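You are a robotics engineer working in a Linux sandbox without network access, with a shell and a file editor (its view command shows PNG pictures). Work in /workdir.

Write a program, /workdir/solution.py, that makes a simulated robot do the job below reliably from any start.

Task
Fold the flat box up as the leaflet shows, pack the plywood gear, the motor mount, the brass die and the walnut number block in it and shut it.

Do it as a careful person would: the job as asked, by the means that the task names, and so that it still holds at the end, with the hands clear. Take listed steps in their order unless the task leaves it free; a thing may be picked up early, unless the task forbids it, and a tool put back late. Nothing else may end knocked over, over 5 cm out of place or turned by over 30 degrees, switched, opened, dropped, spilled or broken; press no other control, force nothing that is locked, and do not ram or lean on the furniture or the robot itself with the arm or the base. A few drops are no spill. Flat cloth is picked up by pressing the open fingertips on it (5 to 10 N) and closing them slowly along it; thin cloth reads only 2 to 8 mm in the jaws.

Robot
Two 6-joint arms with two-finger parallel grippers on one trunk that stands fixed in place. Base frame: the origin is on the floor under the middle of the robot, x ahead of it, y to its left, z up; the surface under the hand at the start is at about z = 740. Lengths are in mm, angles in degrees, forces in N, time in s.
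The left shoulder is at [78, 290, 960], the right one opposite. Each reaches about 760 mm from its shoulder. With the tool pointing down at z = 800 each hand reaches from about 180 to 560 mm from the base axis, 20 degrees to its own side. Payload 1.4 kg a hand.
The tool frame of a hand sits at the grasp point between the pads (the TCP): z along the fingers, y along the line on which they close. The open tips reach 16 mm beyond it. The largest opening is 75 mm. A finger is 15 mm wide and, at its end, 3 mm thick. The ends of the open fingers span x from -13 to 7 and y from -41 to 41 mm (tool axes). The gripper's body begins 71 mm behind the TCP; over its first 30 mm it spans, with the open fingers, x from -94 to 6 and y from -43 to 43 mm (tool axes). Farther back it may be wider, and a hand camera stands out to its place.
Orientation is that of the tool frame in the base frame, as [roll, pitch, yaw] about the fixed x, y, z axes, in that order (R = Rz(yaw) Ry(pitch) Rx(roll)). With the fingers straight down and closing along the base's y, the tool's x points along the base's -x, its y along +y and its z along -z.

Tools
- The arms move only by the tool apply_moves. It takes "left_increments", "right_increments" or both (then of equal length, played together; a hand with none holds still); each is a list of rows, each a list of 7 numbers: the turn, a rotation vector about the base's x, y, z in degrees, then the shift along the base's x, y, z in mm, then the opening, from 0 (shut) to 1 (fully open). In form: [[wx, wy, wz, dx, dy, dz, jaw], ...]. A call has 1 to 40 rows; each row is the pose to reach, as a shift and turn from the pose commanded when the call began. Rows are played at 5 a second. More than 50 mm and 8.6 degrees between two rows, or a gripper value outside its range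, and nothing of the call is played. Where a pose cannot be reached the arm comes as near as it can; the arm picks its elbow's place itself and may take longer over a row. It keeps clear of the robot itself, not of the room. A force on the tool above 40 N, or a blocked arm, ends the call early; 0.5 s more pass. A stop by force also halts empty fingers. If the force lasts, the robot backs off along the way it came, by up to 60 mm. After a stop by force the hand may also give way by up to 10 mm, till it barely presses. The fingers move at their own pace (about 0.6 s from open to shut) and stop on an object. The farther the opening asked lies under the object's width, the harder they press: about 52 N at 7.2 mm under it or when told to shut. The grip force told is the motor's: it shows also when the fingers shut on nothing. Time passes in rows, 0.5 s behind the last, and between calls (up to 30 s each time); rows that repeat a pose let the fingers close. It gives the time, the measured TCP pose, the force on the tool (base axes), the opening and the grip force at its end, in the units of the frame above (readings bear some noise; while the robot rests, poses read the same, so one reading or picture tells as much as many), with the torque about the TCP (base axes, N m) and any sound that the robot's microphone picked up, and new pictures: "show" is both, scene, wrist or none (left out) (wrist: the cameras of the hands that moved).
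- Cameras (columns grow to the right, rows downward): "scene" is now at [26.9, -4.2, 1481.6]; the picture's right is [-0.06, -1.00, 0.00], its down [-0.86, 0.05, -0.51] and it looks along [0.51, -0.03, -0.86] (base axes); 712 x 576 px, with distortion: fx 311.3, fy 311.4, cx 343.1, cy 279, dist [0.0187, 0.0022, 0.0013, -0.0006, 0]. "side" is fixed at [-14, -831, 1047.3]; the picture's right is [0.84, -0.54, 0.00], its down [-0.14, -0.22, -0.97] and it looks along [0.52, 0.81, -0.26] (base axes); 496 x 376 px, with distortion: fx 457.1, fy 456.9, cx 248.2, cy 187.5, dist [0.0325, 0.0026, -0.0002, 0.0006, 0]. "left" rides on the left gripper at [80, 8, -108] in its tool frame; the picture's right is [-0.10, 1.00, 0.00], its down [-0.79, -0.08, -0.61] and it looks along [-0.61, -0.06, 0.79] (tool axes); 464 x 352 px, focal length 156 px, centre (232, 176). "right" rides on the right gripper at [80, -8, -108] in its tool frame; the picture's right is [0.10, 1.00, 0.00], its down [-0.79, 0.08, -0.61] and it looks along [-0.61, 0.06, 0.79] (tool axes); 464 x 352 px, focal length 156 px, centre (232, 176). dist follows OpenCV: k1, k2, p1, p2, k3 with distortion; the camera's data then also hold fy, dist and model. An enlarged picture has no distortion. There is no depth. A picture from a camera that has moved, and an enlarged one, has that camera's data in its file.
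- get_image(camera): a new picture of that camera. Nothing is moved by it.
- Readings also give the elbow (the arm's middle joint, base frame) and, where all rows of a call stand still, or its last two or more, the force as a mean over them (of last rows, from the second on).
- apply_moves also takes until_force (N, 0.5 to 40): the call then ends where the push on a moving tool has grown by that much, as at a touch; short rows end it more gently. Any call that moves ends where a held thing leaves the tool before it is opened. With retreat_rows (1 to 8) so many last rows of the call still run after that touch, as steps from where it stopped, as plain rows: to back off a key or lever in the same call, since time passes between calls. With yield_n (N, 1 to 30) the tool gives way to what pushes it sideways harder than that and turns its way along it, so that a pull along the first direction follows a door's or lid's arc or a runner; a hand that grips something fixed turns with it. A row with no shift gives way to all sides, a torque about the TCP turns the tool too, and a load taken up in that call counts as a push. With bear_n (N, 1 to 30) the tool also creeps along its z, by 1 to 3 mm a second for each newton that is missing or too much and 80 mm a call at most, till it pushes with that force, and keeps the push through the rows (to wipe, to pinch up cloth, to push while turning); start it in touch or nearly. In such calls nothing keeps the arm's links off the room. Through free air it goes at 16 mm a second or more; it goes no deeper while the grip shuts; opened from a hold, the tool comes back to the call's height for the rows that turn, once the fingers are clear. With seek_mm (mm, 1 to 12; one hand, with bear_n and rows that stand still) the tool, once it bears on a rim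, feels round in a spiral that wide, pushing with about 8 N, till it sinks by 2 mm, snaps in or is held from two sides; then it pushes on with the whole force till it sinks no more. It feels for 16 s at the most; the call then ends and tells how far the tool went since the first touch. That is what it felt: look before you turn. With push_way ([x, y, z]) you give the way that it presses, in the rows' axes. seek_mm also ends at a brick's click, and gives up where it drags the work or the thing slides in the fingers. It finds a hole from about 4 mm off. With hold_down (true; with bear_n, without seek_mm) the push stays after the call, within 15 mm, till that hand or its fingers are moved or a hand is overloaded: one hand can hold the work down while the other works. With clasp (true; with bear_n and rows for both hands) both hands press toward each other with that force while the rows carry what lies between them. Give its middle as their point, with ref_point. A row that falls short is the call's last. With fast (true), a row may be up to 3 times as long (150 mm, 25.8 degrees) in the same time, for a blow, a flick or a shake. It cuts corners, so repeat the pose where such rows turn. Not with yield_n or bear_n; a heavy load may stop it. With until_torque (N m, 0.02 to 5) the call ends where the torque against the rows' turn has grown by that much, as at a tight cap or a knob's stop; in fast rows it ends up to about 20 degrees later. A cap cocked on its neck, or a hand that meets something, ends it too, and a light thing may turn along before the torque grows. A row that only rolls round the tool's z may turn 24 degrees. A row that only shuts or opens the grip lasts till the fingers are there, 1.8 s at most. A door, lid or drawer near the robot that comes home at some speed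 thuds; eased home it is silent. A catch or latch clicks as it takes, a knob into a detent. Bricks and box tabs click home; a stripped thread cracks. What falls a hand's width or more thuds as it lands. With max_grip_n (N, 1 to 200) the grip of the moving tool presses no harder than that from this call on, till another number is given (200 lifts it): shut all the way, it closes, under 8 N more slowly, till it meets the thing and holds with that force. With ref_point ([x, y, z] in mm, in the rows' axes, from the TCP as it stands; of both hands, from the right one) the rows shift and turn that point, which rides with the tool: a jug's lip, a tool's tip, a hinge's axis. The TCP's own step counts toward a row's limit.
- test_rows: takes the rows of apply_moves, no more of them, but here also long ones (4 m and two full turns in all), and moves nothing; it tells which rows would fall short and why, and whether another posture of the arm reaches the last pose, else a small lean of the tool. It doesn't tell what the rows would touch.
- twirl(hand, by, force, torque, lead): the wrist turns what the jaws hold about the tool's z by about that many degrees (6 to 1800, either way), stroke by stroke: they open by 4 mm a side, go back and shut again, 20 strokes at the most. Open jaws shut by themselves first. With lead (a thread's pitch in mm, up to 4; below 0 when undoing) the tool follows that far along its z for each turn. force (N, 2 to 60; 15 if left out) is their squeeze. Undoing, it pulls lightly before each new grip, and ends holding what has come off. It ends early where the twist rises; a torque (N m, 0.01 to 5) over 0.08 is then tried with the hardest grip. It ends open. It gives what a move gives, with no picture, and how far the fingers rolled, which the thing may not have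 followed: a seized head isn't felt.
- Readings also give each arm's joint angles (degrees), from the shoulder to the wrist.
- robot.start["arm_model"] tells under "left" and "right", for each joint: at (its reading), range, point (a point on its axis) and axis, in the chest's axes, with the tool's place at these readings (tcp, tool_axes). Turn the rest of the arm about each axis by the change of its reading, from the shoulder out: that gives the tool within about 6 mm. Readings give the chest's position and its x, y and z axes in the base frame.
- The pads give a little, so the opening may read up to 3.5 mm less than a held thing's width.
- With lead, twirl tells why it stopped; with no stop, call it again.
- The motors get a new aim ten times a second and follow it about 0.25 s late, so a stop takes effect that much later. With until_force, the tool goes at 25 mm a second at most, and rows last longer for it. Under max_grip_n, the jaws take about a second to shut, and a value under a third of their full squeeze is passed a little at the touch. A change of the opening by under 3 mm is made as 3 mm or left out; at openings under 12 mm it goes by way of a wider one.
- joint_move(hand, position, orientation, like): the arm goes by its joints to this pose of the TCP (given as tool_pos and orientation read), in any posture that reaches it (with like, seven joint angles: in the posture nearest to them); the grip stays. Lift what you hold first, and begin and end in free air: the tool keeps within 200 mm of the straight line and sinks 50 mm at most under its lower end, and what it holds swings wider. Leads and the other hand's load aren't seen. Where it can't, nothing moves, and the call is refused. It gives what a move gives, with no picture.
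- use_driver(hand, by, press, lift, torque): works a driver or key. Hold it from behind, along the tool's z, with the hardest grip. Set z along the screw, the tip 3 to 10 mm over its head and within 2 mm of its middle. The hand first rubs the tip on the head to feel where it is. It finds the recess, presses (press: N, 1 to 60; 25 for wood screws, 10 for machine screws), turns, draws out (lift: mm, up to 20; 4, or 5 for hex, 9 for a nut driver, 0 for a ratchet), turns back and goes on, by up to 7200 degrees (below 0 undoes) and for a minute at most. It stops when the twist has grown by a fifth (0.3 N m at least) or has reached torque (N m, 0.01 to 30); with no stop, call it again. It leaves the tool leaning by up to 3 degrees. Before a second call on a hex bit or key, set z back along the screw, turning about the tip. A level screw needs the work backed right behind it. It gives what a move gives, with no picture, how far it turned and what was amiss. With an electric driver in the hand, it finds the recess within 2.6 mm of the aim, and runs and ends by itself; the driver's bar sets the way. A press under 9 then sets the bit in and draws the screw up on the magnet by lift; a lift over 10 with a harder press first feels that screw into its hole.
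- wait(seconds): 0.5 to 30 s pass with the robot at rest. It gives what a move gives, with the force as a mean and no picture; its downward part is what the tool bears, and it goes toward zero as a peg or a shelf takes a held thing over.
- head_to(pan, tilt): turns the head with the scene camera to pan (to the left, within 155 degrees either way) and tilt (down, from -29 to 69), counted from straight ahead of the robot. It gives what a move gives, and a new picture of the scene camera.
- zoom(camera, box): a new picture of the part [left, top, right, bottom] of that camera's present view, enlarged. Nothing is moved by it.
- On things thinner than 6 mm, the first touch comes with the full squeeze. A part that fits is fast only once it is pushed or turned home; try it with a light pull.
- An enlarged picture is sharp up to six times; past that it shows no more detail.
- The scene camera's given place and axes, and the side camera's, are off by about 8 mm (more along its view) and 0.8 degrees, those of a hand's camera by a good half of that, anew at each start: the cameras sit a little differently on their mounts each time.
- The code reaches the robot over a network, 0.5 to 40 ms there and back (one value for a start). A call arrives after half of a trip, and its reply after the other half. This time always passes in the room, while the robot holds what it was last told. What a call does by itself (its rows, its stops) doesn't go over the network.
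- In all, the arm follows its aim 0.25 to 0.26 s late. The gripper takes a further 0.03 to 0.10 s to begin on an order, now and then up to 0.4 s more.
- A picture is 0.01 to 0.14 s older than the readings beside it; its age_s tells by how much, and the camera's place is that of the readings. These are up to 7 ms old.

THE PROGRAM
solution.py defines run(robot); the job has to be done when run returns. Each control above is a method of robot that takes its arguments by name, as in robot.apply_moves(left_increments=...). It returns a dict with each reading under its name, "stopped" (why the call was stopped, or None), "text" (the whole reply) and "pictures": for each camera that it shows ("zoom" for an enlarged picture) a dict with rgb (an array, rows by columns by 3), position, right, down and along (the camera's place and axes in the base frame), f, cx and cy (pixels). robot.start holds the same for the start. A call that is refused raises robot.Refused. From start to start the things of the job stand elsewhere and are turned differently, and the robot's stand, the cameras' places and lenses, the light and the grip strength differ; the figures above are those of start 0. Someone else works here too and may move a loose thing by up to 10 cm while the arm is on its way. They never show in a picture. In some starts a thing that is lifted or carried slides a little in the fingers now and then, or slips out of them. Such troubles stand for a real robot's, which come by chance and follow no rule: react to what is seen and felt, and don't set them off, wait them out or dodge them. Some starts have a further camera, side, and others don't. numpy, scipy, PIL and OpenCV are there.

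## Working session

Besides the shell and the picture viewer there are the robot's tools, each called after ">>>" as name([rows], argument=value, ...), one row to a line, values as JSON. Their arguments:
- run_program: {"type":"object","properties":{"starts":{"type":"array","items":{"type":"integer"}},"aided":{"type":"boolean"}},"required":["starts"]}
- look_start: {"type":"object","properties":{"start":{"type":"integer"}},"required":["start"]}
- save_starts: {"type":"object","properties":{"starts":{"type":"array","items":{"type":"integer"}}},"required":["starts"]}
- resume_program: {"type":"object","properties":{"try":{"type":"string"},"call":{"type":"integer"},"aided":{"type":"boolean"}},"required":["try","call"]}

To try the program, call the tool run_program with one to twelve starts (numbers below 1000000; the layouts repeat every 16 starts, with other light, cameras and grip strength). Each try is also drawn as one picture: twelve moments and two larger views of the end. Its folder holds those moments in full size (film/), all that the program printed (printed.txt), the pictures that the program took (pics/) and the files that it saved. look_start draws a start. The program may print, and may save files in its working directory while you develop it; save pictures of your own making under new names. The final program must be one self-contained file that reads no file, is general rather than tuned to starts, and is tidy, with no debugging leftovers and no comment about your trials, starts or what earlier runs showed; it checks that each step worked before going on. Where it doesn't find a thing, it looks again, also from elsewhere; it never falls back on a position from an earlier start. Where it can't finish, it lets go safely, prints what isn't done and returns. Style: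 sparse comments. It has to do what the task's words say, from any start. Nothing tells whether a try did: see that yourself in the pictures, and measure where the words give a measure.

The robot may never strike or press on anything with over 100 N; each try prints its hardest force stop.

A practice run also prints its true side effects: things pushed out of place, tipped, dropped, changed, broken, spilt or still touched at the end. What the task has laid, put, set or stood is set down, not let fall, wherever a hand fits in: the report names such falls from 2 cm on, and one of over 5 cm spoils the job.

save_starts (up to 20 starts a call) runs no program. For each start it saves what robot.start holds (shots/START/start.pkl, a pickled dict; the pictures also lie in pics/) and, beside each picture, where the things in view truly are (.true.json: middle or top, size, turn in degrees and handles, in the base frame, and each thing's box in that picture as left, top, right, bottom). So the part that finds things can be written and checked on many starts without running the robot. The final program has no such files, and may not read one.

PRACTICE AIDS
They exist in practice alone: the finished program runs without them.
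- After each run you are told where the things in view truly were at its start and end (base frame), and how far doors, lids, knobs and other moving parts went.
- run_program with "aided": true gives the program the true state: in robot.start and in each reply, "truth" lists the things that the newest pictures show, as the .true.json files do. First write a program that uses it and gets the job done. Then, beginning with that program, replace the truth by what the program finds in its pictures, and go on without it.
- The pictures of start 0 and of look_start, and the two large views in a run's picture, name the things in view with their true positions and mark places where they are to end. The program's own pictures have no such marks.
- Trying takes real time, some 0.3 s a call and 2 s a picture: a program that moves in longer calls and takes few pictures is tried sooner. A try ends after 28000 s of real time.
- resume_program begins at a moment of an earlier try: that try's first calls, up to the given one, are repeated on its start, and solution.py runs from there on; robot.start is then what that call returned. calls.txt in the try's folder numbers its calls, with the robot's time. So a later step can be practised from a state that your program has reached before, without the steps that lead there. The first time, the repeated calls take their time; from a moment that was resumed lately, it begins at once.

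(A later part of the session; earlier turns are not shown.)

View /workdir/runs/097_start161/film.png

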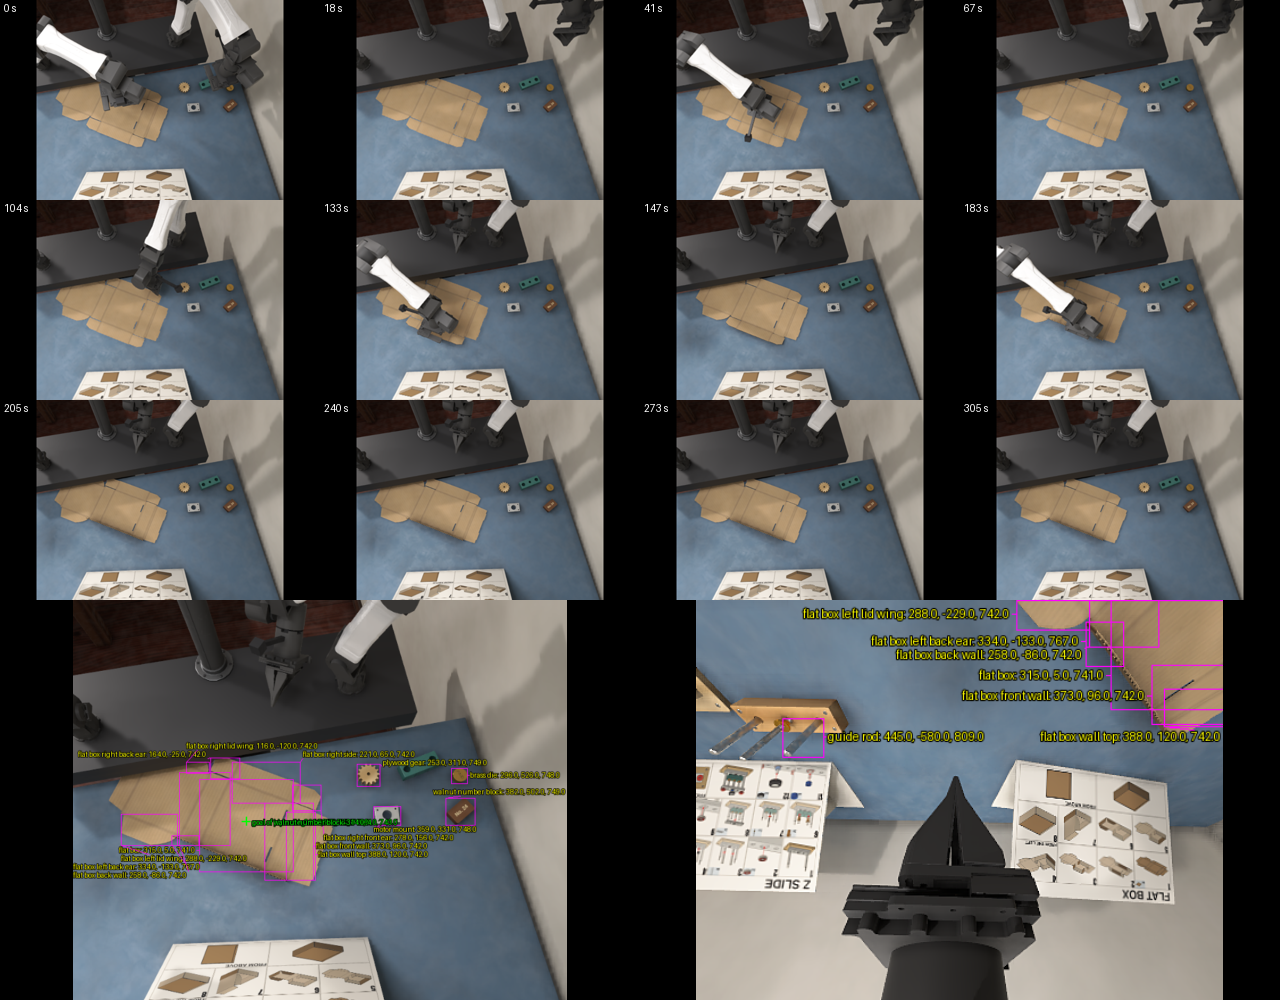

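```bash
cd /workdir/dev; cat motion.py; cat watch.py | sed -n 1,279p
```

```text
class Trouble(Exception):
    pass


class Mishap(Trouble):
    """A step went wrong, but can be tried again."""


class Shortfall(Mishap):
    """The arm has not followed its rows, though nothing was in its way."""


def blend(A, B, t):
    return pose(rot(rotvec(B[:3, :3] @ A[:3, :3].T) * t) @ A[:3, :3], A[:3, 3] * (1 - t) + B[:3, 3] * t)


def strides(A, B, mm, degrees):
    return max(np.linalg.norm(B[:3, 3] - A[:3, 3]) / mm, np.linalg.norm(rotvec(B[:3, :3] @ A[:3, :3].T)) / degrees)


def line(A, B, mm, degrees, least=1):
    n = int(np.ceil(max(strides(A, B, mm, degrees), least, 1)))
    return [blend(A, B, (i + 1) / n) for i in range(n)]


def measured_pose(reading, side):
    return pose(Rotation.from_euler('xyz', reading[side + '_orientation'], degrees=True).as_matrix(), reading[side + '_tool_pos'])


class Arm:
    """Keeps the commanded pose and learns how far each joint trails it through friction."""
    most_lean, in_step = 7.5, True

    def __init__(self, side, belief, reading):
        self.side, self.belief = side, belief
        self.read(reading)
        self.restart()
        self.command = measured_pose(reading, side)
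        self.weights = np.array([np.diag([2.0, 60.0, 4.0])] * 6)
        self.sums = np.array([W @ (band, slope, 0) for W, band, slope in
                              zip(self.weights, (0.3, 1.3, 1.1, 1.1, 0.8, 0.7), (0, 0.12, 0.2, 0, 0, 0))])

    def read(self, reading):
        self.q = np.delete(np.array(reading[self.side + '_joint angles'], float), 2)
        self.width = reading[self.side + '_gripper_width']

    def restart(self):
        self.aim, self.way, self.jaw = self.q.copy(), np.zeros(6), min(self.width / 75, 1)
        self.push, self.load = np.zeros(3), np.zeros(6)

    def lag(self):
        return self.q - ik(self.side, self.command)[0]

    def features(self, q, way):
        return np.c_[-way, -way * joint_loads(self.side, q), np.ones(6)]

    def expected_lag(self, q, way):
        return (self.features(q, way) * np.linalg.solve(self.weights, self.sums[..., None])[..., 0]).sum(1)

    def learn(self, moved):
        self.in_step &= np.abs((self.lag() - self.expected_lag(self.q, self.way)) * moved).max() < 2.5
        for j, (f, lag) in enumerate(zip(self.features(self.q, self.way), self.lag())):
            if moved[j] and self.in_step:
                self.weights[j] += 4 * np.outer(f, f)
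                self.sums[j] += 4 * f * lag

    def tool(self):
        return true_tool(self.side, self.belief[self.side], self.q, self.lag())

    def aimed(self):
        return true_tool(self.side, self.belief[self.side], self.aim, -self.way)

    def joints(self, T, way=np.zeros(6)):
        q = ik(self.side, T)[0]
        for _ in range(3):
            q = ik(self.side, T @ inv(true_tool(self.side, self.belief[self.side], q, -way)) @ fk(self.side, q))[0]
        return q

    def insist(self, goal, limit, upward=True):
        """Leans harder toward a pose, up to this force. Gives how far the fingertips are from it."""
        give = compliance(self.side, self.aim)[:, :3]
        error = apply(goal, TIP) - apply(self.tool(), TIP)
        if error[2] > 0 and not upward:
            self.load[2] = error[2] = 0
        distance = np.linalg.norm(error) + 1e-6
        softness = 1000 * (give.T * STIFFNESS) @ np.radians(give) + 0.7 * np.eye(3)
        self.load[:3] += np.linalg.solve(softness, error) * max(1 - 1.5 / distance, 0)
        self.load /= max(1, np.linalg.norm(self.load) / limit, np.abs(give @ self.load[:3]).max() / self.most_lean)
        return distance

    def commands(self, path, pushes):
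        """For each true pose, what to command so that the tips get there despite friction, and push as asked."""
        commands, self.run = [], np.zeros(6)
        for T, push in zip(path, pushes):
            change = self.joints(T, self.way) - self.aim
            way = np.where(np.abs(change) > 0.08, np.sign(change), self.way)
            self.run = np.where(way == self.way, self.run, 0) + np.abs(change)
            self.way, self.aim, self.push = way, self.joints(T, way), push
            lean = compliance(self.side, self.aim) @ (self.load + np.r_[push, 0, 0, 0])
            lean /= max(1, np.abs(lean).max() / self.most_lean)
            lean /= max(1, strides(fk(self.side, self.aim), fk(self.side, self.aim + lean), 108, 90))  # a longer lead passes for a blocked arm
            q = self.aim - self.expected_lag(self.aim, way) + lean
            q = np.clip(q, Q_LOW + 1.5, Q_HIGH - 1.5)
            q[2] = max(q[2], FORE_BEND + 3)
            commands.append(fk(self.side, q))
        return commands


class Rig:
    """The robot, with poses given and told as they truly are."""
    carried, clicks = None, 0

    def __init__(self, robot):
        self.robot = robot
        self.gains = {name: colour_gains(name, robot.start['pictures'][name]) for name in ('scene', 'left', 'right')}
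        self.belief = Belief()
        self.arms = {side: Arm(side, self.belief, robot.start) for side in SIGN}
        self.reply = robot.start

    def view(self, name, picture):
        view = View(picture, self.gains[name])
        view.name = name
        if name in SIGN:
            view.q, view.lag = self.arms[name].q, self.arms[name].lag()
        view.T = self.belief.camera(view, self.belief[name])
        return view

    def picture(self, name):
        return self.view(name, self.robot.get_image(camera=name)['pictures'][name])

    def zoomed(self, name, box):
        return self.view(name, self.robot.zoom(camera=name, box=[int(b) for b in box])['pictures']['zoom'])

    def play(self, paths, jaws=None, pushes=None, free=False, **options):
        """Runs true tool poses, five a second. A jaw is one opening or one for each pose."""
        count = max(len(path) for path in paths.values())
        padded = lambda items: list(items) + [items[-1]] * (count - len(items))
        steps = {}
        for side, path in paths.items():
            arm = self.arms[side]
            openings = padded(np.atleast_1d((jaws or {}).get(side, arm.jaw)))
            forces = padded(np.atleast_2d((pushes or {}).get(side, np.zeros(3))))
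            steps[side] = list(zip(arm.commands(padded(path), forces), openings))
        for _ in range(12):
            steps = self.send(self.short_rows(steps), options)
            if not steps:
                break
        if free:
            for side in paths:
                self.arms[side].learn(self.arms[side].run > 2.5)

    def settle(self, side):
        """Makes the pose that a hand has got to its commanded one."""
        arm = self.arms[side]
        arm.command = measured_pose(self.reply, side)
        with suppress(self.robot.Refused):
            self.reply = self.robot.joint_move(hand=side, position=self.reply[side + '_tool_pos'], orientation=self.reply[side + '_orientation'])
            arm.in_step = True
        arm.read(self.reply)
        arm.restart()

    def short_rows(self, steps):
        rows = {side: [(self.arms[side].command, None)] for side in steps}
        for step in zip(*steps.values()):
            last = [items[-1][0] for items in rows.values()]
            n = max(1, int(np.ceil(max(strides(A, B, 48, 8.3) for A, (B, _) in zip(last, step)))))
            for items, A, (B, jaw) in zip(rows.values(), last, step):
                items += [(blend(A, B, (k + 1) / n), jaw) for k in range(n)]
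        return {side: items[1:] for side, items in rows.items()}

    def send(self, rows, options):
        """Plays as many rows as fit in a call and gives those that are left. Card that yields between the jaws
        is reported as lost; that only interrupts a move, unless a part is being carried."""
        arguments, done = {}, 40
        for side, items in rows.items():
            arm = self.arms[side]
            R, p = arm.command[:3, :3], arm.command[:3, 3]
            arguments[side + '_increments'] = [np.r_[rotvec(T[:3, :3] @ R.T), T[:3, 3] - p, np.clip(jaw, 0, 1)].tolist() for T, jaw in items[:done]]
            arm.command, arm.jaw = items[:done][-1]
        self.reply = self.robot.apply_moves(**arguments, **options)
        for arm in self.arms.values():
            arm.read(self.reply)
        stop = self.reply['stopped']
        self.clicks += len(re.findall('click', self.reply['text']))
        if not stop and 'out of reach' in self.reply['text']:
            for side in rows:
                self.settle(side)
            raise Shortfall('a pose is out of reach')
        if not stop:
            return {side: items[done:] for side, items in rows.items() if items[done:]}
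        wanted = {side: rows.get(side) or [(arm.command, arm.jaw)] for side, arm in self.arms.items()}
        for side, arm in self.arms.items():
            arm.command, arm.in_step = measured_pose(self.reply, side), False
        if self.carried or 'left the tool' not in stop:
            for arm in self.arms.values():
                arm.restart()
            raise Shortfall(stop) if 'blocked;' in stop else Mishap(stop)
        done, count = int(re.search(r'\d+', stop + '1').group()) - 1, max(map(len, wanted.values()))
        return {side: (items + items[-1:] * count)[min(done, count - 1):count] for side, items in wanted.items()}


SIDES, WINGS = ('side+', 'side-'), ('wing+', 'wing-')
FRONT_EARS, BACK_EARS = ('front_ear+', 'front_ear-'), ('back_ear+', 'back_ear-')
ROLL = 'front', 'top', 'inner'
GROUPS = [(name,) for name in SIDES] + [('back', 'lid'), ROLL] + [(name,) for name in FRONT_EARS + BACK_EARS + WINGS + ('flap',)]
LID_STATES = [{'back': back, 'lid': lid} for back, lid in ((40, 10), (55, 25), (75, 35), (90, 60), (90, 91))]


def rolled(front, fold):
    return {'front': front, 'top': 0.42 * fold, 'inner': 0.58 * fold}


def is_latched(angles):
    return angles['front'] > 75 and angles['top'] + angles['inner'] > 150


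def trial_angles(belief, group):
    """Angles to try for creases that are found together, and what speaks against each beforehand."""
    def round_about(names, least, step, most):
        middle, spread = sum(belief[name] for name in names), max(np.hypot(belief.spread(names[0]), belief.spread(names[-1])) / 1.4, 2)
        reach = max(3.5 * spread, least)
        values = middle + step * np.arange(-(reach // step), reach // step + 1)
        values = values[(values > min(middle, 0) - 7) & (values < max(most, middle + 1))]
        return values, np.minimum(((values - middle) / spread) ** 2 / 2, 4 if spread > 4 else 7)

    if len(group) == 1:
        values, against = round_about(group, 130, 1.5, 125)
        return {group[0]: values}, against
    first, against_first = round_about(group[:1], 12, 2.5 if group == ROLL else 1.5, 97)
    second, against_second = round_about(group[1:], 12, 4 if group == ROLL else 2, 186 if group == ROLL else 97)
    first, second = (a.ravel() for a in np.meshgrid(first, second, indexing='ij'))
    against = np.add.outer(against_first, against_second).ravel()
    if group == ROLL:  # once the front wall has sprung back, so has its fold
        return rolled(first, second), against + 99 * ((first < 70) & (second > 120))
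    return dict(zip(group, (first, second))), against


def view_stroke(angles, targets, seed, crease=None):
    """Poses from which a hand's camera sees points of the box's frame, and if asked, how a crease stands."""
    R, rng = leanings(55, 700, seed)[0], np.random.default_rng(seed)
    distance = rng.uniform(190, 430, (len(R), 1))
    eyes = targets[rng.integers(len(targets), size=len(R))] - R @ ry(-14)[:, 2] * distance
    T = poses_of(R, eyes - R @ CAMERA_IN_TOOL['left'][:3, 3])
    cost = (distance[:, 0] - 190) / 50
    if crease:
        poses, names = panel_poses(np.eye(4), angles), [crease, 'inner'] if crease in ROLL else [crease]
        points, along = rim_points(poses, names)
        moved = rim_points(panel_poses(np.eye(4), {**angles, crease: angles[crease] + 1}), names)[0] - points
        rays = points - eyes[:, None]
        shown = nearest_card(poses, eyes, points + 0 * rays) > 0.97
        gain = (shown * np.abs((np.cross(rays, along) * moved).sum(-1)) / (rays * rays).sum(-1)).sum(1)
        cost = 16 * (1 - gain / (gain.max() + 1e-9))
    stroke = Stroke(T[:, None], 0, shapes_of(angles, [{}]), cost=cost)
    keep = (card_gap(stroke.T[:, 0, :3, 3], panel_poses(np.eye(4), angles)) > 50) & (stroke.T[:, 0, 2, 3] > 90)
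    stroke.T, stroke.slack, stroke.cost = stroke.T[keep], stroke.slack[keep], stroke.cost[keep]
    return stroke


class Watcher(Mover):
    """Keeps track of the box, the parts and the room."""
    in_sight = True

    def __init__(self, robot):
        super().__init__(robot)
        self.views, self.glances, self.wanted, self.last_seen = [], 0, tuple(PARTS), {}
        self.wide, *self.first_views = (self.view(name, robot.start['pictures'][name]) for name in ('scene', 'left', 'right'))

    def part_pose(self, name):
        return self.room.blocks[name][0]

    def set_part(self, name, T):
        T = pose(self.belief.box()[:3, :3], T[:3, 3]) if name in ROUND else T
        self.room.blocks[name] = T, PARTS[name] * (-0.5, -0.5, 0), PARTS[name] * (0.5, 0.5, 1)
        self.last_seen[name] = T[:3, 3]
        for other, block in list(self.room.blocks.items()):
            if other.startswith('thing') and np.linalg.norm(block[0][:3, 3] - T[:3, 3]) < 20:
                del self.room.blocks[other]

    def close_up(self, view, points):
        """A camera's present view, enlarged round these points."""
        px = view.project(points)
        middle = np.clip((px.min(0) + px.max(0)) / 2, 0, view.size)
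        half = np.array(view.size) * np.clip((np.ptp(px, axis=0) / view.size).max() * 0.58, 1 / 12, 0.5)
        middle = np.clip(middle, half, view.size - half)
        return self.zoomed(view.name, np.r_[middle - half, middle + half])

    def fit(self, view, reaches=(10, 6, 4, 3)):
        """Updates the belief with a picture, unless the two can't be brought to agree."""
        belief = self.belief
        before = belief.x.copy(), belief.P.copy()
        belief.observe(view, belief.sure(), reaches)
        said = rim_evidence(view, belief.panels(), belief.sure())
        if (said == -1).sum() < 12 + 0.45 * (said > 0.3).sum():
            return True
        belief.x, belief.P = before
        view.T = belief.camera(view, belief[view.name])
        return False

    def locate(self, turn=45):
        """Finds the box anywhere on the table, also if its raised lid stands otherwise than was thought."""
        belief = self.belief
        before = belief.x.copy(), belief.P.copy()
        self.wide.T = belief.camera(self.wide, belief['scene'])
        shapes = [{**belief.angles(), **lid} for lid in [{}] + LID_STATES * bool(belief['back'] > 27)]
        place, shape, match = find_box(self.wide, shapes, belief['box'][:2], belief['box'][2] + np.arange(-turn, turn, 3))
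        belief.put_box(place, 15, 4)
        if shape is not shapes[0]:
            for name in ('back', 'lid'):
                belief.expect(name, shape[name], 10)
        if match > 0.4 and self.fit(self.wide):
            self.views = []
            return True
        belief.x, belief.P = before
        return False

    def look(self, *cameras):
        """Updates the belief with new pictures, and gives whether the box was found in them."""
        found = True
        for name in cameras:
            view = self.close_up(self.wide, rim_points(self.belief.panels(), PANELS)[0][0]) if name == 'scene' else self.picture(name)
            self.belief.loosen(0.5, 0.1)
            if not self.fit(view, (14, 8, 4, 3)):
                self.wide = self.picture('scene')
                self.locate()
                view.T = self.belief.camera(view, self.belief[name])
                found &= self.fit(view)
            self.views = self.views[-4:] + [view]
        for group in GROUPS:
            self.gauge(group)
        return found

    def gauge(self, group):
        """Tries angles for these creases on the pictures taken since the box was last touched."""
        belief = self.belief
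        vague = [name for name in belief.vague() if name not in group]
        if hangs_from(group[0], vague) or group[0] in FRONT_EARS and belief['front'] > 30 and not set(group) & set(belief.vague()):
            return
        names = [name for name in PANELS if hangs_from(name, group) and not hangs_from(name, vague)]
        trials, against = trial_angles(belief, group)
        poses = panel_poses(belief.box(), {**belief.angles(), **trials})
        score = sum(rim_evidence(view, poses, names).sum(1) for view in self.views) - against
        best, points = score.argmax(), rim_points(poses, names)[0]
        others = np.linalg.norm(points - points[best], axis=-1).max(1) > 7
        clear = score[best] - score[others].max() > 5
        bar = 0.8 * score[best] if np.linalg.norm(points[best] - points[against.argmin()], axis=-1).max() < 30 else 0
        if set(group) & set(belief.vague()) or clear and others[against.argmin()] and score[against < 1.2].max() < bar:
            for name in group:
                if clear:
                    belief.expect(name, trials[name][best], 2.5)
                belief.guess[name] = trials[name][best]
            if clear:
                for view in self.views:
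                    belief.observe(view, names, (3, 3))

    def disturb(self, changes={}, shift=3):
        """The box has been touched; changes gives the expected angle and spread of the creases worked on."""
        belief, self.views = self.belief, []
        belief.loosen(shift, shift / 3)
        if belief['front'] > 60 and not is_latched(belief.angles()):  # it may spring back at any time
            changes = {'front': (65, 20), **changes}
        for name in CREASES:
            if name in changes:
                belief.expect(name, *changes[name])
            elif abs(belief[name]) > 4 or PANELS[name][0] in changes:
                belief.expect(name, belief[name], max(belief.spread(name), 2))

    def glance(self, targets, crease=None, sides=tuple(SIGN), used=()):
        """Brings a hand's camera to where it sees these points, by a short move or, to calibrate, in a posture unlike those used."""
        self.glances += 1
        ways = self.room.ways(view_stroke(self.belief.angles(), np.reshape(targets, (-1, 3)), self.glances, crease), self.belief.box(), sides, 60)

        def merit(way):
            move = np.abs((way.q[0] - self.arms[way.side].q) * (1.2, 1.2, 1, 0.8, 0.8, 0.7)).max()
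            novelty = min([np.linalg.norm((way.q[0] - q) * (2, 1, 1, 1, 1.3, 0.6)) for q in used], default=0)
            return way.score - move / 14 + min(novelty, 100) / 4 - 4 * (arms_gap(self.balls(OTHER[way.side]), way.balls).min() < 30)

        for way in sorted(ways, key=merit, reverse=True)[:8]:
            if arms_gap(self.balls(OTHER[way.side]), way.balls).min() >= 30 or self.park(OTHER[way.side], way.balls):
                if self.try_go(way.side, way.q[0], 0):
                    return way.side

    def measure(self, side):
        """Looks until it is known how every crease stands, or takes the best guess."""
        belief = self.belief
        self.in_sight = self.look(side, 'scene')
        if not self.in_sight:
            for side in SIGN:
                self.park(side, parks=PARKS[::-1])
            self.in_sight = self.look('scene')
        for turn in range(9):
            vague = [group for group in GROUPS if set(group) & set(belief.vague())]
            if not vague:
                return
            crease = 'inner' if vague[0] == ROLL else vague[0][-1]
            angles = {**belief.angles(), **{name: belief.guess.get(name, belief[name]) for name in vague[0]}}
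            side = self.glance(rim_points(panel_poses(np.eye(4), angles), [crease])[0][0].mean(0), crease)
            if side:
                self.look(side)
            if turn % 3 == 2 and set(vague[0]) & set(belief.vague()):
                self.settle_for(vague[0])
        self.settle_for(belief.vague())

    def settle_for(self, names):
        for name in names:
            self.belief.expect(name, self.belief.guess.get(name, self.belief[name]), 3.9)

    def calibrate(self, side, count):
        """Pictures of the box from many postures tell how the arm and its camera truly stand."""
        spots = np.array([(u, v, 0) for u in (-200, -100, 0, 80, 150) for v in (-70, 0, 70)])
        spots, used = spots[apply(self.belief.box(), spots)[:, 0] > 230], []
        for _ in range(count):
            if self.glance(spots, sides=[side], used=used):
                used.append(self.arms[side].q)
                first = self.belief.P[self.belief.parts[side], self.belief.parts[side]].diagonal()[3] > 3
                self.fit(self.picture(side), (24, 14, 8, 4, 3) if first else (16, 8, 4, 3))

    def map_room(self, views):
        for view in views:
            view.T = self.belief.camera(view, self.belief['scene'])
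        self.room.table, self.room.blocks = find_table(views)
        leaflet, shown = find_leaflet(views, self.room.table)
        if shown > 0.1:
            self.room.blocks['leaflet'] = leaflet
        for view in views[::-1]:
            self.map_things(view)

    def map_things(self, view):
        """Notes the loose things that have gone from their places and those that have come into view."""
        blocks = self.room.blocks
        for name, block in list(blocks.items()):
            if block[2][2] < 40 and name != 'leaflet' and is_gone(view, block):
                del blocks[name]
        for name in self.wanted:
            if name not in blocks:
                self.spot(name, view, (560, 0), vec(560, 750), 0.75)
        known = [apply(T, outline(name)) for name, T in self.belief.panels().items()]
        for block in find_things(view, self.room.table, known + [top_of(blocks[name]) for name in ['leaflet', *PARTS] if name in blocks]):
            near = [name for name in blocks if name.startswith('thing') and block_gap(apply(inv(blocks[name][0]), block[0][:3, 3]), *blocks[name][1:]) < 10]
            if not near or block[2][:2].prod() > blocks[near[0]][2][:2].prod():
                blocks[near[0] if near else 'thing %d' % (self.glances + len(blocks) * 1000)] = block

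    def check_things(self):
        self.wide = self.picture('scene')
        self.map_things(self.wide)

    def spot(self, name, view, near, span, least=0.7):
        """Looks for a part in a picture, on the table or on the card."""
        T, match = find_part(view, name, near, span, self.room.table)
        if match < least or self.room.inset(T[:3, 3]) < 0:
            return False
        if card_gap(T[:3, 3], self.belief.panels()) < 3:
            T = find_part(view, name, T[:3, 3], 8, self.room.table, TABLE_Z + CARD)[0]
        self.set_part(name, T)
        return True

    def spot_closely(self, name, view, near, span, least=0.7):
        return self.spot(name, self.close_up(view, near + vec(span, span, 0) * [[0.8], [-0.8]]), near, span, least)

    def survey(self):
        """Finds everything and calibrates the arms, with looks past each arm in turn."""
        self.belief.put_box((350, 0, 0), 30, 5)
        if not self.locate(180):
            raise Trouble('the flat box is not to be seen')
        views = [self.wide]
        self.map_room(views)
        while self.first_views:
            self.fit(self.first_views.pop(), (24, 14, 8, 4, 3))
        for side in ('left', 'right'):
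            self.park(side, parks=PARKS[::-1])
        for side in (None, 'right', 'left'):
            if side:
                self.park(OTHER[side], parks=PARKS[::-1])
                self.calibrate(side, 9)
            self.wide = self.picture('scene')
            self.fit(self.wide)
            self.look('scene')
            views.append(self.wide)
            self.map_room(views)
```

```bash
cd /workdir/dev; cat plan.py; ls ../runs/097_start161; cat ../runs/097_start161/pics/146_left.json; cat i2.py; sed -n 1,60p dry.py
```

```text
PANEL_BOUNDS = {name: (outline(name, -CARD / 2).min(0), outline(name, CARD / 2).max(0)) for name in PANELS}
PARKS = [vec(a, b, c, d, 90, 0) for a in (-5, -25, -45, -70) for b, c, d in ((5, 95, 65), (-20, 90, 70))]


def table_slack(balls, part=np.s_[:]):
    """Clearance beyond what is needed, in mm, as in the two below."""
    height = balls[..., 2] - RADII[part] - TABLE_Z
    return np.where(IS_TIP[part], 8 * (height + 2.5), np.where(IS_FINGER[part], 4 * height, height - 10)).min(-1)


def box_slack(balls, panels, touched=(), part=np.s_[:], keen=4):
    slack = 99
    for name, T in panels.items():
        gap = block_gap(seen_from(T, balls), *PANEL_BOUNDS[name]) - RADII[part]
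        near = 99 if name in touched else keen * (gap - 0.5)
        slack = np.minimum(slack, np.where(IS_FINGER[part], near, gap - 5).min(-1))
    return slack


def card_gap(points, panels):
    return np.min([block_gap(apply(inv(T), points), *PANEL_BOUNDS[name]) for name, T in panels.items()], 0)


def batches(items):
    return np.array_split(items, len(items) // 200 + 1)


def shapes_of(angles, changes):
    """Each panel's poses in the box's frame, for a list of changes to the angles."""
    series = {name: np.array([change.get(name, angles.get(name, 0)) for change in changes]) for name in CREASES}
    return panel_poses(np.tile(np.eye(4), (len(changes), 1, 1)), series)


class Stroke:
    """Ways of doing one thing with one hand, in the box's frame: tool poses [way, step], and for
    each step the opening, the downward push and the box's shape. Ways that foul the box are dropped."""

    def __init__(self, T, opening, shapes, press=0.0, touched=(), cost=0.0):
        self.opening, self.press = (np.broadcast_to(a, T.shape[1]).astype(float) for a in (opening, press))
        self.shapes = shapes
        hands = (hand_balls(some, self.opening) for some in batches(T))
        slack = np.concatenate([np.minimum(table_slack(balls + FLOOR_Z * UP, HAND), box_slack(balls, shapes, touched, HAND)).min(1)
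                                for balls in hands])
        keep = slack > 0
        self.T, self.slack, self.cost = T[keep], slack[keep], np.broadcast_to(cost, len(T))[keep]


class Way:
    """One of a stroke's ways, by one hand."""

    def __init__(self, stroke, side, index, score, q, balls):
        self.side, self.score, self.q, self.balls = side, score, q, balls
        self.T, self.opening, self.pushes = stroke.T[index], stroke.opening, -np.outer(stroke.press, UP)


class Room:
    """What stands round the box, as blocks (pose, low corner, high corner)."""
    margin = 10

    def __init__(self):
        self.blocks, self.table = {}, None
        self.doubt, self.chance = 0, np.random.default_rng(5)

    @contextmanager
    def without(self, names):
        blocks = {name: self.blocks.pop(name) for name in names if name in self.blocks}
        yield
        self.blocks.update(blocks)

    def inset(self, points):
        """How far inside the table's edge these points lie."""
        return -block_gap(apply(inv(self.table[0]), points), *self.table[1:])

    def slack(self, balls, touched=()):
        slack = np.minimum(body_gap(balls) - 14, table_slack(balls))
        for name, (T, low, high) in self.blocks.items():
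            gap = block_gap(seen_from(T, balls), low, high) - RADII
            near = 99 if name in touched else 2 * (gap - 3)
            slack = np.minimum(slack, np.where(IS_FINGER, near, gap - self.margin).min(-1))
        return slack

    def gap(self, points, but=()):
        """How far these points are from the trunk and from what stands round the box."""
        gaps = [block_gap(apply(inv(T), points), low, high) for name, (T, low, high) in self.blocks.items() if name not in but]
        return np.min(gaps + [block_gap(points, *TRUNK)], 0)

    def ways(self, stroke, box, sides=tuple(SIGN), tried=30, touched=()):
        """A stroke's possible ways with the box at this pose, the best first; with doubt, less surely so."""
        found = []
        for side in sides:
            q = many_ik(side, box @ stroke.T)
            room = 2 * (joint_room(q).min(1) - 5)
            room[np.abs(np.diff(q, axis=1)).max((1, 2), initial=0) > 100] = -1
            slack = np.minimum(room, stroke.slack)
            bonus = 0.1 * np.minimum(room, 40) - stroke.cost - np.maximum(80 - q[..., 2].min(1), 0) / 8
            bonus += self.chance.uniform(-1.5, 1.5, len(q)) * self.doubt
            order = np.argsort(-np.minimum(slack, 12) - bonus)
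            order = order[slack[order] > 0]
            if len(order) > tried:
                order = order[np.r_[np.arange(tried // 3), np.linspace(tried // 3, len(order) - 1, tried - tried // 3).astype(int)]]
            balls = arm_balls(side, q[order], stroke.opening)
            slack = np.minimum(slack[order], self.slack(balls, touched).min(1))
            order, balls, slack = order[slack > 0], balls[slack > 0], slack[slack > 0]
            slack = np.minimum(slack, box_slack(seen_from(box, balls[..., ~HAND, :]), stroke.shapes, (), ~HAND).min(1))
            if stroke.press.any():
                driven = q[order] + deflection(side, q[order], -np.outer(stroke.press, UP))
                slack = np.minimum(slack, body_gap(arm_balls(side, driven, stroke.opening)).min(1) - 12)
                slack = np.minimum(slack, 2 * (joint_room(driven).min(1) - 3))
                slack = np.minimum(slack, self.inset(balls[:, stroke.press > 0][:, :, IS_TIP]).max(2).min(1) - 4)
            found += [Way(stroke, side, i, min(s, 12) + bonus[i], q[i], b) for i, s, b in zip(order, slack, balls) if s > 0]
        return sorted(found, key=lambda way: -way.score)

    def pair(self, ways, hold, box):
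        """The best of these ways together with a way of holding by the other hand, and their score."""
        holds, best = self.ways(hold, box, sorted({OTHER[way.side] for way in ways}), 60), None
        for way in ways:
            others = [h for h in holds if h.side != way.side]
            if not others or best and way.score + others[0].score < best[0]:
                continue
            raised, pressed = np.array([h.balls[[0, -1], None] for h in others]).swapaxes(0, 1)
            gaps = np.minimum(arms_gap(pressed, way.balls[::2]).min(1) - 24, arms_gap(raised, way.balls[[-3, -1]]).min(1) - 18)
            for other, gap in zip(others, gaps):
                score = way.score + other.score + min(gap - 25, 0) / 2
                if gap > 0 and (not best or score > best[0]):
                    best = score, way, other
        return best

    def route(self, side, start, goal, opening, other, boxes, loaded, berth):
        """Joint angles to pass through on a free way from start to goal, or None."""
        def slack(q):
            balls = arm_balls(side, q, opening)
            spare = [self.slack(balls) - 9, box_slack(balls, boxes, keen=0.7) - 9, arms_gap(balls, other) - 18 - berth,
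                     body_gap(balls) - 18 - berth, 2 * (balls[..., IS_TIP, 2].min(-1) - TABLE_Z - 25), 4 * (joint_room(q) - 3)]
            if loaded:
                load = balls[..., IS_TIP, :].mean(-2) + 10 * UP
                spare += [self.gap(load) - 42, card_gap(load, boxes) - 42]
            return np.stack(spare, -1)

        ends = np.minimum(slack(np.array([start, goal])) - 3, 0)

        def free(a, b):
            q = np.linspace(a, b, int(np.abs(b - a).max() / 2) + 2)
            floors = [least + 2 * np.maximum(np.abs(q - end).max(1, keepdims=True) - 9, 0) for end, least in zip((start, goal), ends)]
            return (slack(q) >= np.minimum(np.minimum(*floors), 0)).all()

        if free(start, goal):
            return [goal]
        rng = np.random.default_rng(0)
        raised = [many_ik(side, lifted(fk(side, q), (0, 0, z))) for q in (start, goal) for z in (40, 90, 150)]
        around = [end + rng.normal(0, 1, (25, 6)) * (12, 12, 15, 20, 15, 20) for end in (start, goal, (start + goal) / 2)]
        stops = np.concatenate([raised, PARKS, *around])
        stops = stops[slack(stops).min(1) > 4]
        length = lambda a, b: np.abs((a - b) * (1.3, 1.3, 1, 0.7, 0.6, 0.4)).max()
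        stops = sorted(stops, key=lambda q: length(start, q) + length(q, goal))[:40]
        firsts, lasts = [], []
        for q in stops:
            first, last = free(start, q), free(q, goal)
            if first and last:
                return [q, goal]
            firsts += [q] * int(first)
            lasts += [q] * int(last)
        for a, b in sorted(((a, b) for a in firsts for b in lasts), key=lambda ab: length(start, ab[0]) + length(*ab) + length(ab[1], goal))[:80]:
            if free(a, b):
                return [a, b, goal]


def leanings(most, count, seed=0):
    """Orientations with the fingers within so many degrees of straight down, and their tilts."""
    rng = np.random.default_rng(seed)
    tilt, toward, yaw = most * rng.random(count) ** 0.7, rng.uniform(0, 360, count), rng.uniform(0, 360, count)
    return turns(2, toward) @ turns(1, tilt) @ turns(2, yaw - toward) @ DOWN, tilt


def hover(T, height=78):
    return lifted(T, np.maximum(height - T[..., 2, 3] - 16 * T[..., 2, 2], 30)[..., None] * UP)


class Mover(Rig):
    """Brings the hands to where they work, round whatever is in the way."""

    def __init__(self, robot):
        super().__init__(robot)
        self.room = Room()

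    def balls(self, side):
        arm = self.arms[side]
        return arm_balls(side, many_ik(side, arm.aimed()), 75 * arm.jaw)

    def try_go(self, side, goal, opening):
        """Goes to these joint angles by a free way; by a wider one if the robot balks at it."""
        arm = self.arms[side]
        if not arm.in_step and not self.carried:
            self.settle(side)
        for berth in (0, 25):
            start = many_ik(side, arm.aimed())
            widest = max(opening, 75 * arm.jaw, arm.width)
            stops = self.room.route(side, start, goal, widest, self.balls(OTHER[side]), self.belief.panels(), self.carried, berth)
            if stops is None:
                return False
            path = []
            for a, b in zip([start] + stops, stops):
                n = int(np.abs((b - a) * (1.2, 1.2, 1, 0.8, 0.8, 0.7)).max() / 5.5) + 1
                path += [fk(side, q) for q in (*np.linspace(a, b, n + 1)[1:], b)]
            with suppress(Shortfall):
                self.play({side: path}, {side: opening / 75}, free=True)
                return True
        return False

    def park(self, side, clear_of=None, parks=PARKS):
        for q in parks:
            balls = arm_balls(side, q, 75)
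            spare = min(self.room.slack(balls), box_slack(balls, self.belief.panels()))
            if spare > 15 and (clear_of is None or arms_gap(balls, clear_of).min() > 35):
                if self.try_go(side, q, 75 * self.arms[side].jaw):
                    return True
        return False

    def make_room(self, way):
        if arms_gap(self.balls(OTHER[way.side]), way.balls).min() < 30:
            if not self.park(OTHER[way.side], way.balls) and not (self.park(way.side) and self.park(OTHER[way.side], way.balls)):
                raise Mishap('the arms are in each other\'s way')

    def go(self, way, step=0, opening=None, alone=True):
        """Brings a hand to a pose of its way; if it works alone, the other arm may have to give way."""
        move = lambda: self.try_go(way.side, way.q[step], way.opening[step] if opening is None else opening)
        if not (move() or alone and self.park(OTHER[way.side], way.balls) and move() or self.park(way.side) and move()):
            raise Mishap('there is no free way for the %s hand' % way.side)

    def follow(self, side, T, opening=None, pushes=None, mm=14.0, **options):
        """Passes through these poses from where the hand is, in short rows."""
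        arm = self.arms[side]
        T = np.reshape(T, (-1, 4, 4))
        opening = np.broadcast_to(75 * arm.jaw if opening is None else opening, len(T))
        pushes = np.broadcast_to(np.zeros(3) if pushes is None else pushes, (len(T), 3))
        path, jaws, forces, last = [], [], [], (arm.aimed(), 75 * arm.jaw, arm.push)
        for step in zip(T, opening, pushes):
            part = line(last[0], step[0], mm, 7, (step[1] - last[1]) / 9 * last[2].any())
            path += part
            jaws += list(np.linspace(last[1], step[1], len(part) + 1)[1:] / 75)
            forces += list(np.linspace(last[2], step[2], len(part) + 1)[1:])
            last = step
        self.play({side: path}, {side: jaws}, {side: forces}, **options)

    def force(self, side, goal, opening, limit, lag, tries=4, upward=True):
        """Goes to a pose against a load, leaning harder while the hand falls behind. Gives by how much it still does."""
        for _ in range(tries):
            self.follow(side, goal, opening, mm=10)
            behind = self.arms[side].insist(goal, limit, upward)
            if behind < lag:
                break
        return behind

    def withdraw(self, below=70):
        """Lets go and lifts whichever hand is down at the work. A part that is still held is set down first."""
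        for side, arm in self.arms.items():
            arm.load, arm.most_lean = np.zeros(6), Arm.most_lean
            for turn in range(4):
                if self.carried and self.carried[0] == side and arm.width > 20:
                    with suppress(Mishap):
                        self.set_down(side, turn)
        self.carried = None
        for side in 2 * list(SIGN):
            with suppress(Mishap):
                self.let_go(side, below)

    def set_down(self, side, turn):
        """Takes a part back to where it lay, or in the last turn lowers it where it is."""
        T, (above, down) = self.arms[side].tool(), self.carried[1]
        if turn == 3:
            down = lifted(T, (down[2, 3] - T[2, 3]) * UP)
        over = [lifted(T, max(above[2, 3] - T[2, 3], 0) * UP), above] * bool(np.hypot(*(T - down)[:2, 3]) > 15)
        self.follow(side, over + [down, down], 0, mm=10)
        self.carried = None

    def let_go(self, side, below):
        arm = self.arms[side]
        T = arm.tool()
        if apply(T, TIP)[2] < TABLE_Z + below:
            self.play({side: [T] * 3}, {side: min(arm.width + 14, 75) / 75 * (arm.width > 1)}, max_grip_n=200)
            self.follow(side, [lifted(T, -12 * T[:3, 2]), hover(lifted(T, -16 * T[:3, 2]), FLOOR_Z + 95)])

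    def leave(self):
        self.withdraw()
        for side in SIGN:
            try:
                self.park(side)
            except Mishap:
                self.withdraw()
calls.txt
film
film.png
pics
printed.txt
solution.py
{"position": [77.7, 91.9, 1056.4], "right": [-0.6305, -0.743, -0.2244], "down": [-0.7572, 0.6524, -0.0323], "along": [0.1703, 0.1496, -0.974], "f": 155.9, "cx": 232.0, "cy": 176.0, "age_s": 0.05}from dry import *
import dry
def state(box,front=46,top=2,inner=19,sp=80):
    w=setup(4)
    w.belief.put_box(box,.1,.1)
    A={'side+':sp,'side-':83,'front_ear+':85,'front_ear-':84,'back_ear+':88,'back_ear-':88,'front':front,'top':top,'inner':inner}
    for n,a in A.items(): w.belief.expect(n,a,1)
    for n,p in zip(PARTS,((624,-113,0),(447,100,-128),(555,-229,0),(571,-299,50))): w.set_part(n,pose(rz(p[2]),(*p[:2],TABLE_Z)))
    w.placed=True; w.tries['roll','front']=1
    for side in ('left','right'): w.park(side,parks=PARKS[::-1])
    return w
if __name__=='__main__':
    w=state((368,-219,69))
    for front,top,inner in ((46,2,19),(46,9,12),(46,0,0),(40,9,12),(52,9,12),(58,9,12),(46,15,20),(30,9,12),(20,9,12),(66,9,12),(46,25,45)):
        a={**w.belief.angles(),'front':front,'top':top,'inner':inner,'side+':83}
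        s=roll_strokes(a); print(front,top,inner,[len(x.T) for x in s],next_steps(a,w.tries),[ (lambda p:p and round(p[0]))(w.plan([s],pose(rz(h),(x,y,FLOOR_Z)))) for x,y,h in ((368,-219,69),(400,-80,75),(400,-140,85))])
    for sp in (80,76): 
        a={**w.belief.angles(),'side+':sp}; print(next_steps(a,w.tries),[len(carry_stroke(a,n,r).T) for n in SIDES for r in (1,-10,5)])
    dry.VERB=1
    try: w.fold_up()
    except Trouble as e: print('TROUBLE',e)
    print(w.notes)
"""Dry run of the planning with a kinematic stand-in for the robot."""
from lib import *
import sys, traceback
exec(open('/workdir/dev/main.py').read())
class Fake:
    Refused=KeyError
    def __init__(s,i):
        s.start=start(i); s.T={a:measured_pose(s.start,a) for a in SIGN}; s.w={a:75. for a in SIGN}; s.t=0; s.calls=0; s.hold=None
    def reply(s):
        r={'stopped':None,'text':'click click' if 0 else ''}
        for a in SIGN:
            q=many_ik(a,s.T[a]); r[a+'_joint angles']=np.insert(q,2,0); r[a+'_gripper_width']=s.w[a]
        return r
    def apply_moves(s,**k):
        s.calls+=1; n=0
        for a in SIGN:
            rows=k.get(a+'_increments')
            if rows: r=np.array(rows[-1]); s.T[a]=pose(rot(r[:3])@s.T[a][:3,:3],s.T[a][:3,3]+r[3:6]); s.w[a]=max(75*r[6],s.hold or 0); n=len(rows)
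        s.t+=n/5+0.5
        return s.reply()
    def joint_move(s,**k): return s.reply()
    def wait(s,seconds): s.t+=seconds
Arm.expected_lag=lambda self,q,way:np.zeros(6); Arm.learn=lambda *a:None
class Dry(Packer):
    def look(s,*c): s.robot.t+=0.3; return True
    def picture(s,n): return None
    def check_things(s): pass
    def spot(s,name,*a):
        if name not in s.room.blocks: s.set_part(name,s.moved)
        return True
    def fit(s,*a): return True
    def locate(s): return True
    def measure(s,side): s.settle_for(s.belief.vague())
    def take(s,steps):
        t=time.time(); before=Counter(s.tries); ok=super().take(steps); st=list(s.tries-before)
        if VERB or not ok: print('  ',st or ('none of',steps),'%.0fs'%(time.time()-t),round(s.robot.t),flush=True)
        return ok
    def plan(s,c,box):
        s.lastplan=super().plan(c,box); return s.lastplan
    def attempt(s,action,changes,way,*more):
        if action.__name__=='carry': s.notes.append('CARRY%s%.0f(%.0f,%.0f,%.0f)'%(way.side[0].upper(),way.score,*more[0][:2,3],np.degrees(np.arctan2(more[0][1,0],more[0][0,0]))))
        else: s.notes.append('%s%s%.0f'%(action.__name__[:2],way.side[0].upper(),s.lastplan[0]))
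        if action.__name__=='bend' and np.degrees(np.arccos(-way.T[:,2,2].max()))<42 and s.belief[list(changes)[0]]<54: changes={list(changes)[0]:(72,5)}
        if action.__name__=='prise':
            n=list(changes)[-1]; changes={'top':(20,5)} if n=='inner' else {n:(35,5)}
        super().attempt(action,changes,way,*more)
    def press_home(s,way): super().press_home(way); s.clicks=2
    def withdraw(s,*a):
        e=sys.exc_info()[1]
        if e: print('   MISHAP',e,[f.name for f in traceback.extract_tb(e.__traceback__)][1:],flush=True)
        super().withdraw(*a)
    def transfer(s,name,way,put,packing):
        s.robot.hold=put.opening[0]-11; a=s.part_pose(name)[:2,3]
        try: super().transfer(name,way,put,packing)
        finally: s.robot.hold=None
        if not packing: s.notes.append('%s%s%.0f>(%.0f,%.0f)'%(name.split()[-1],way.side[0].upper(),way.score,*s.part_pose(name)[:2,3]))
        else: s.notes.append('pk%s%.0f/%.0f'%(way.side[0].upper(),way.score,put.score))
    def rake(s,name,way):
        T=s.belief.box()@way.T; s.moved=lifted(s.part_pose(name),0.85*(T[5]-T[4])[:3,3]); super().rake(name,way); s.notes.append('rake%s%s%.0f'%(name.split()[-1],way.side[0].upper(),way.score))
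    def spot_closely(s,*a): return True
```

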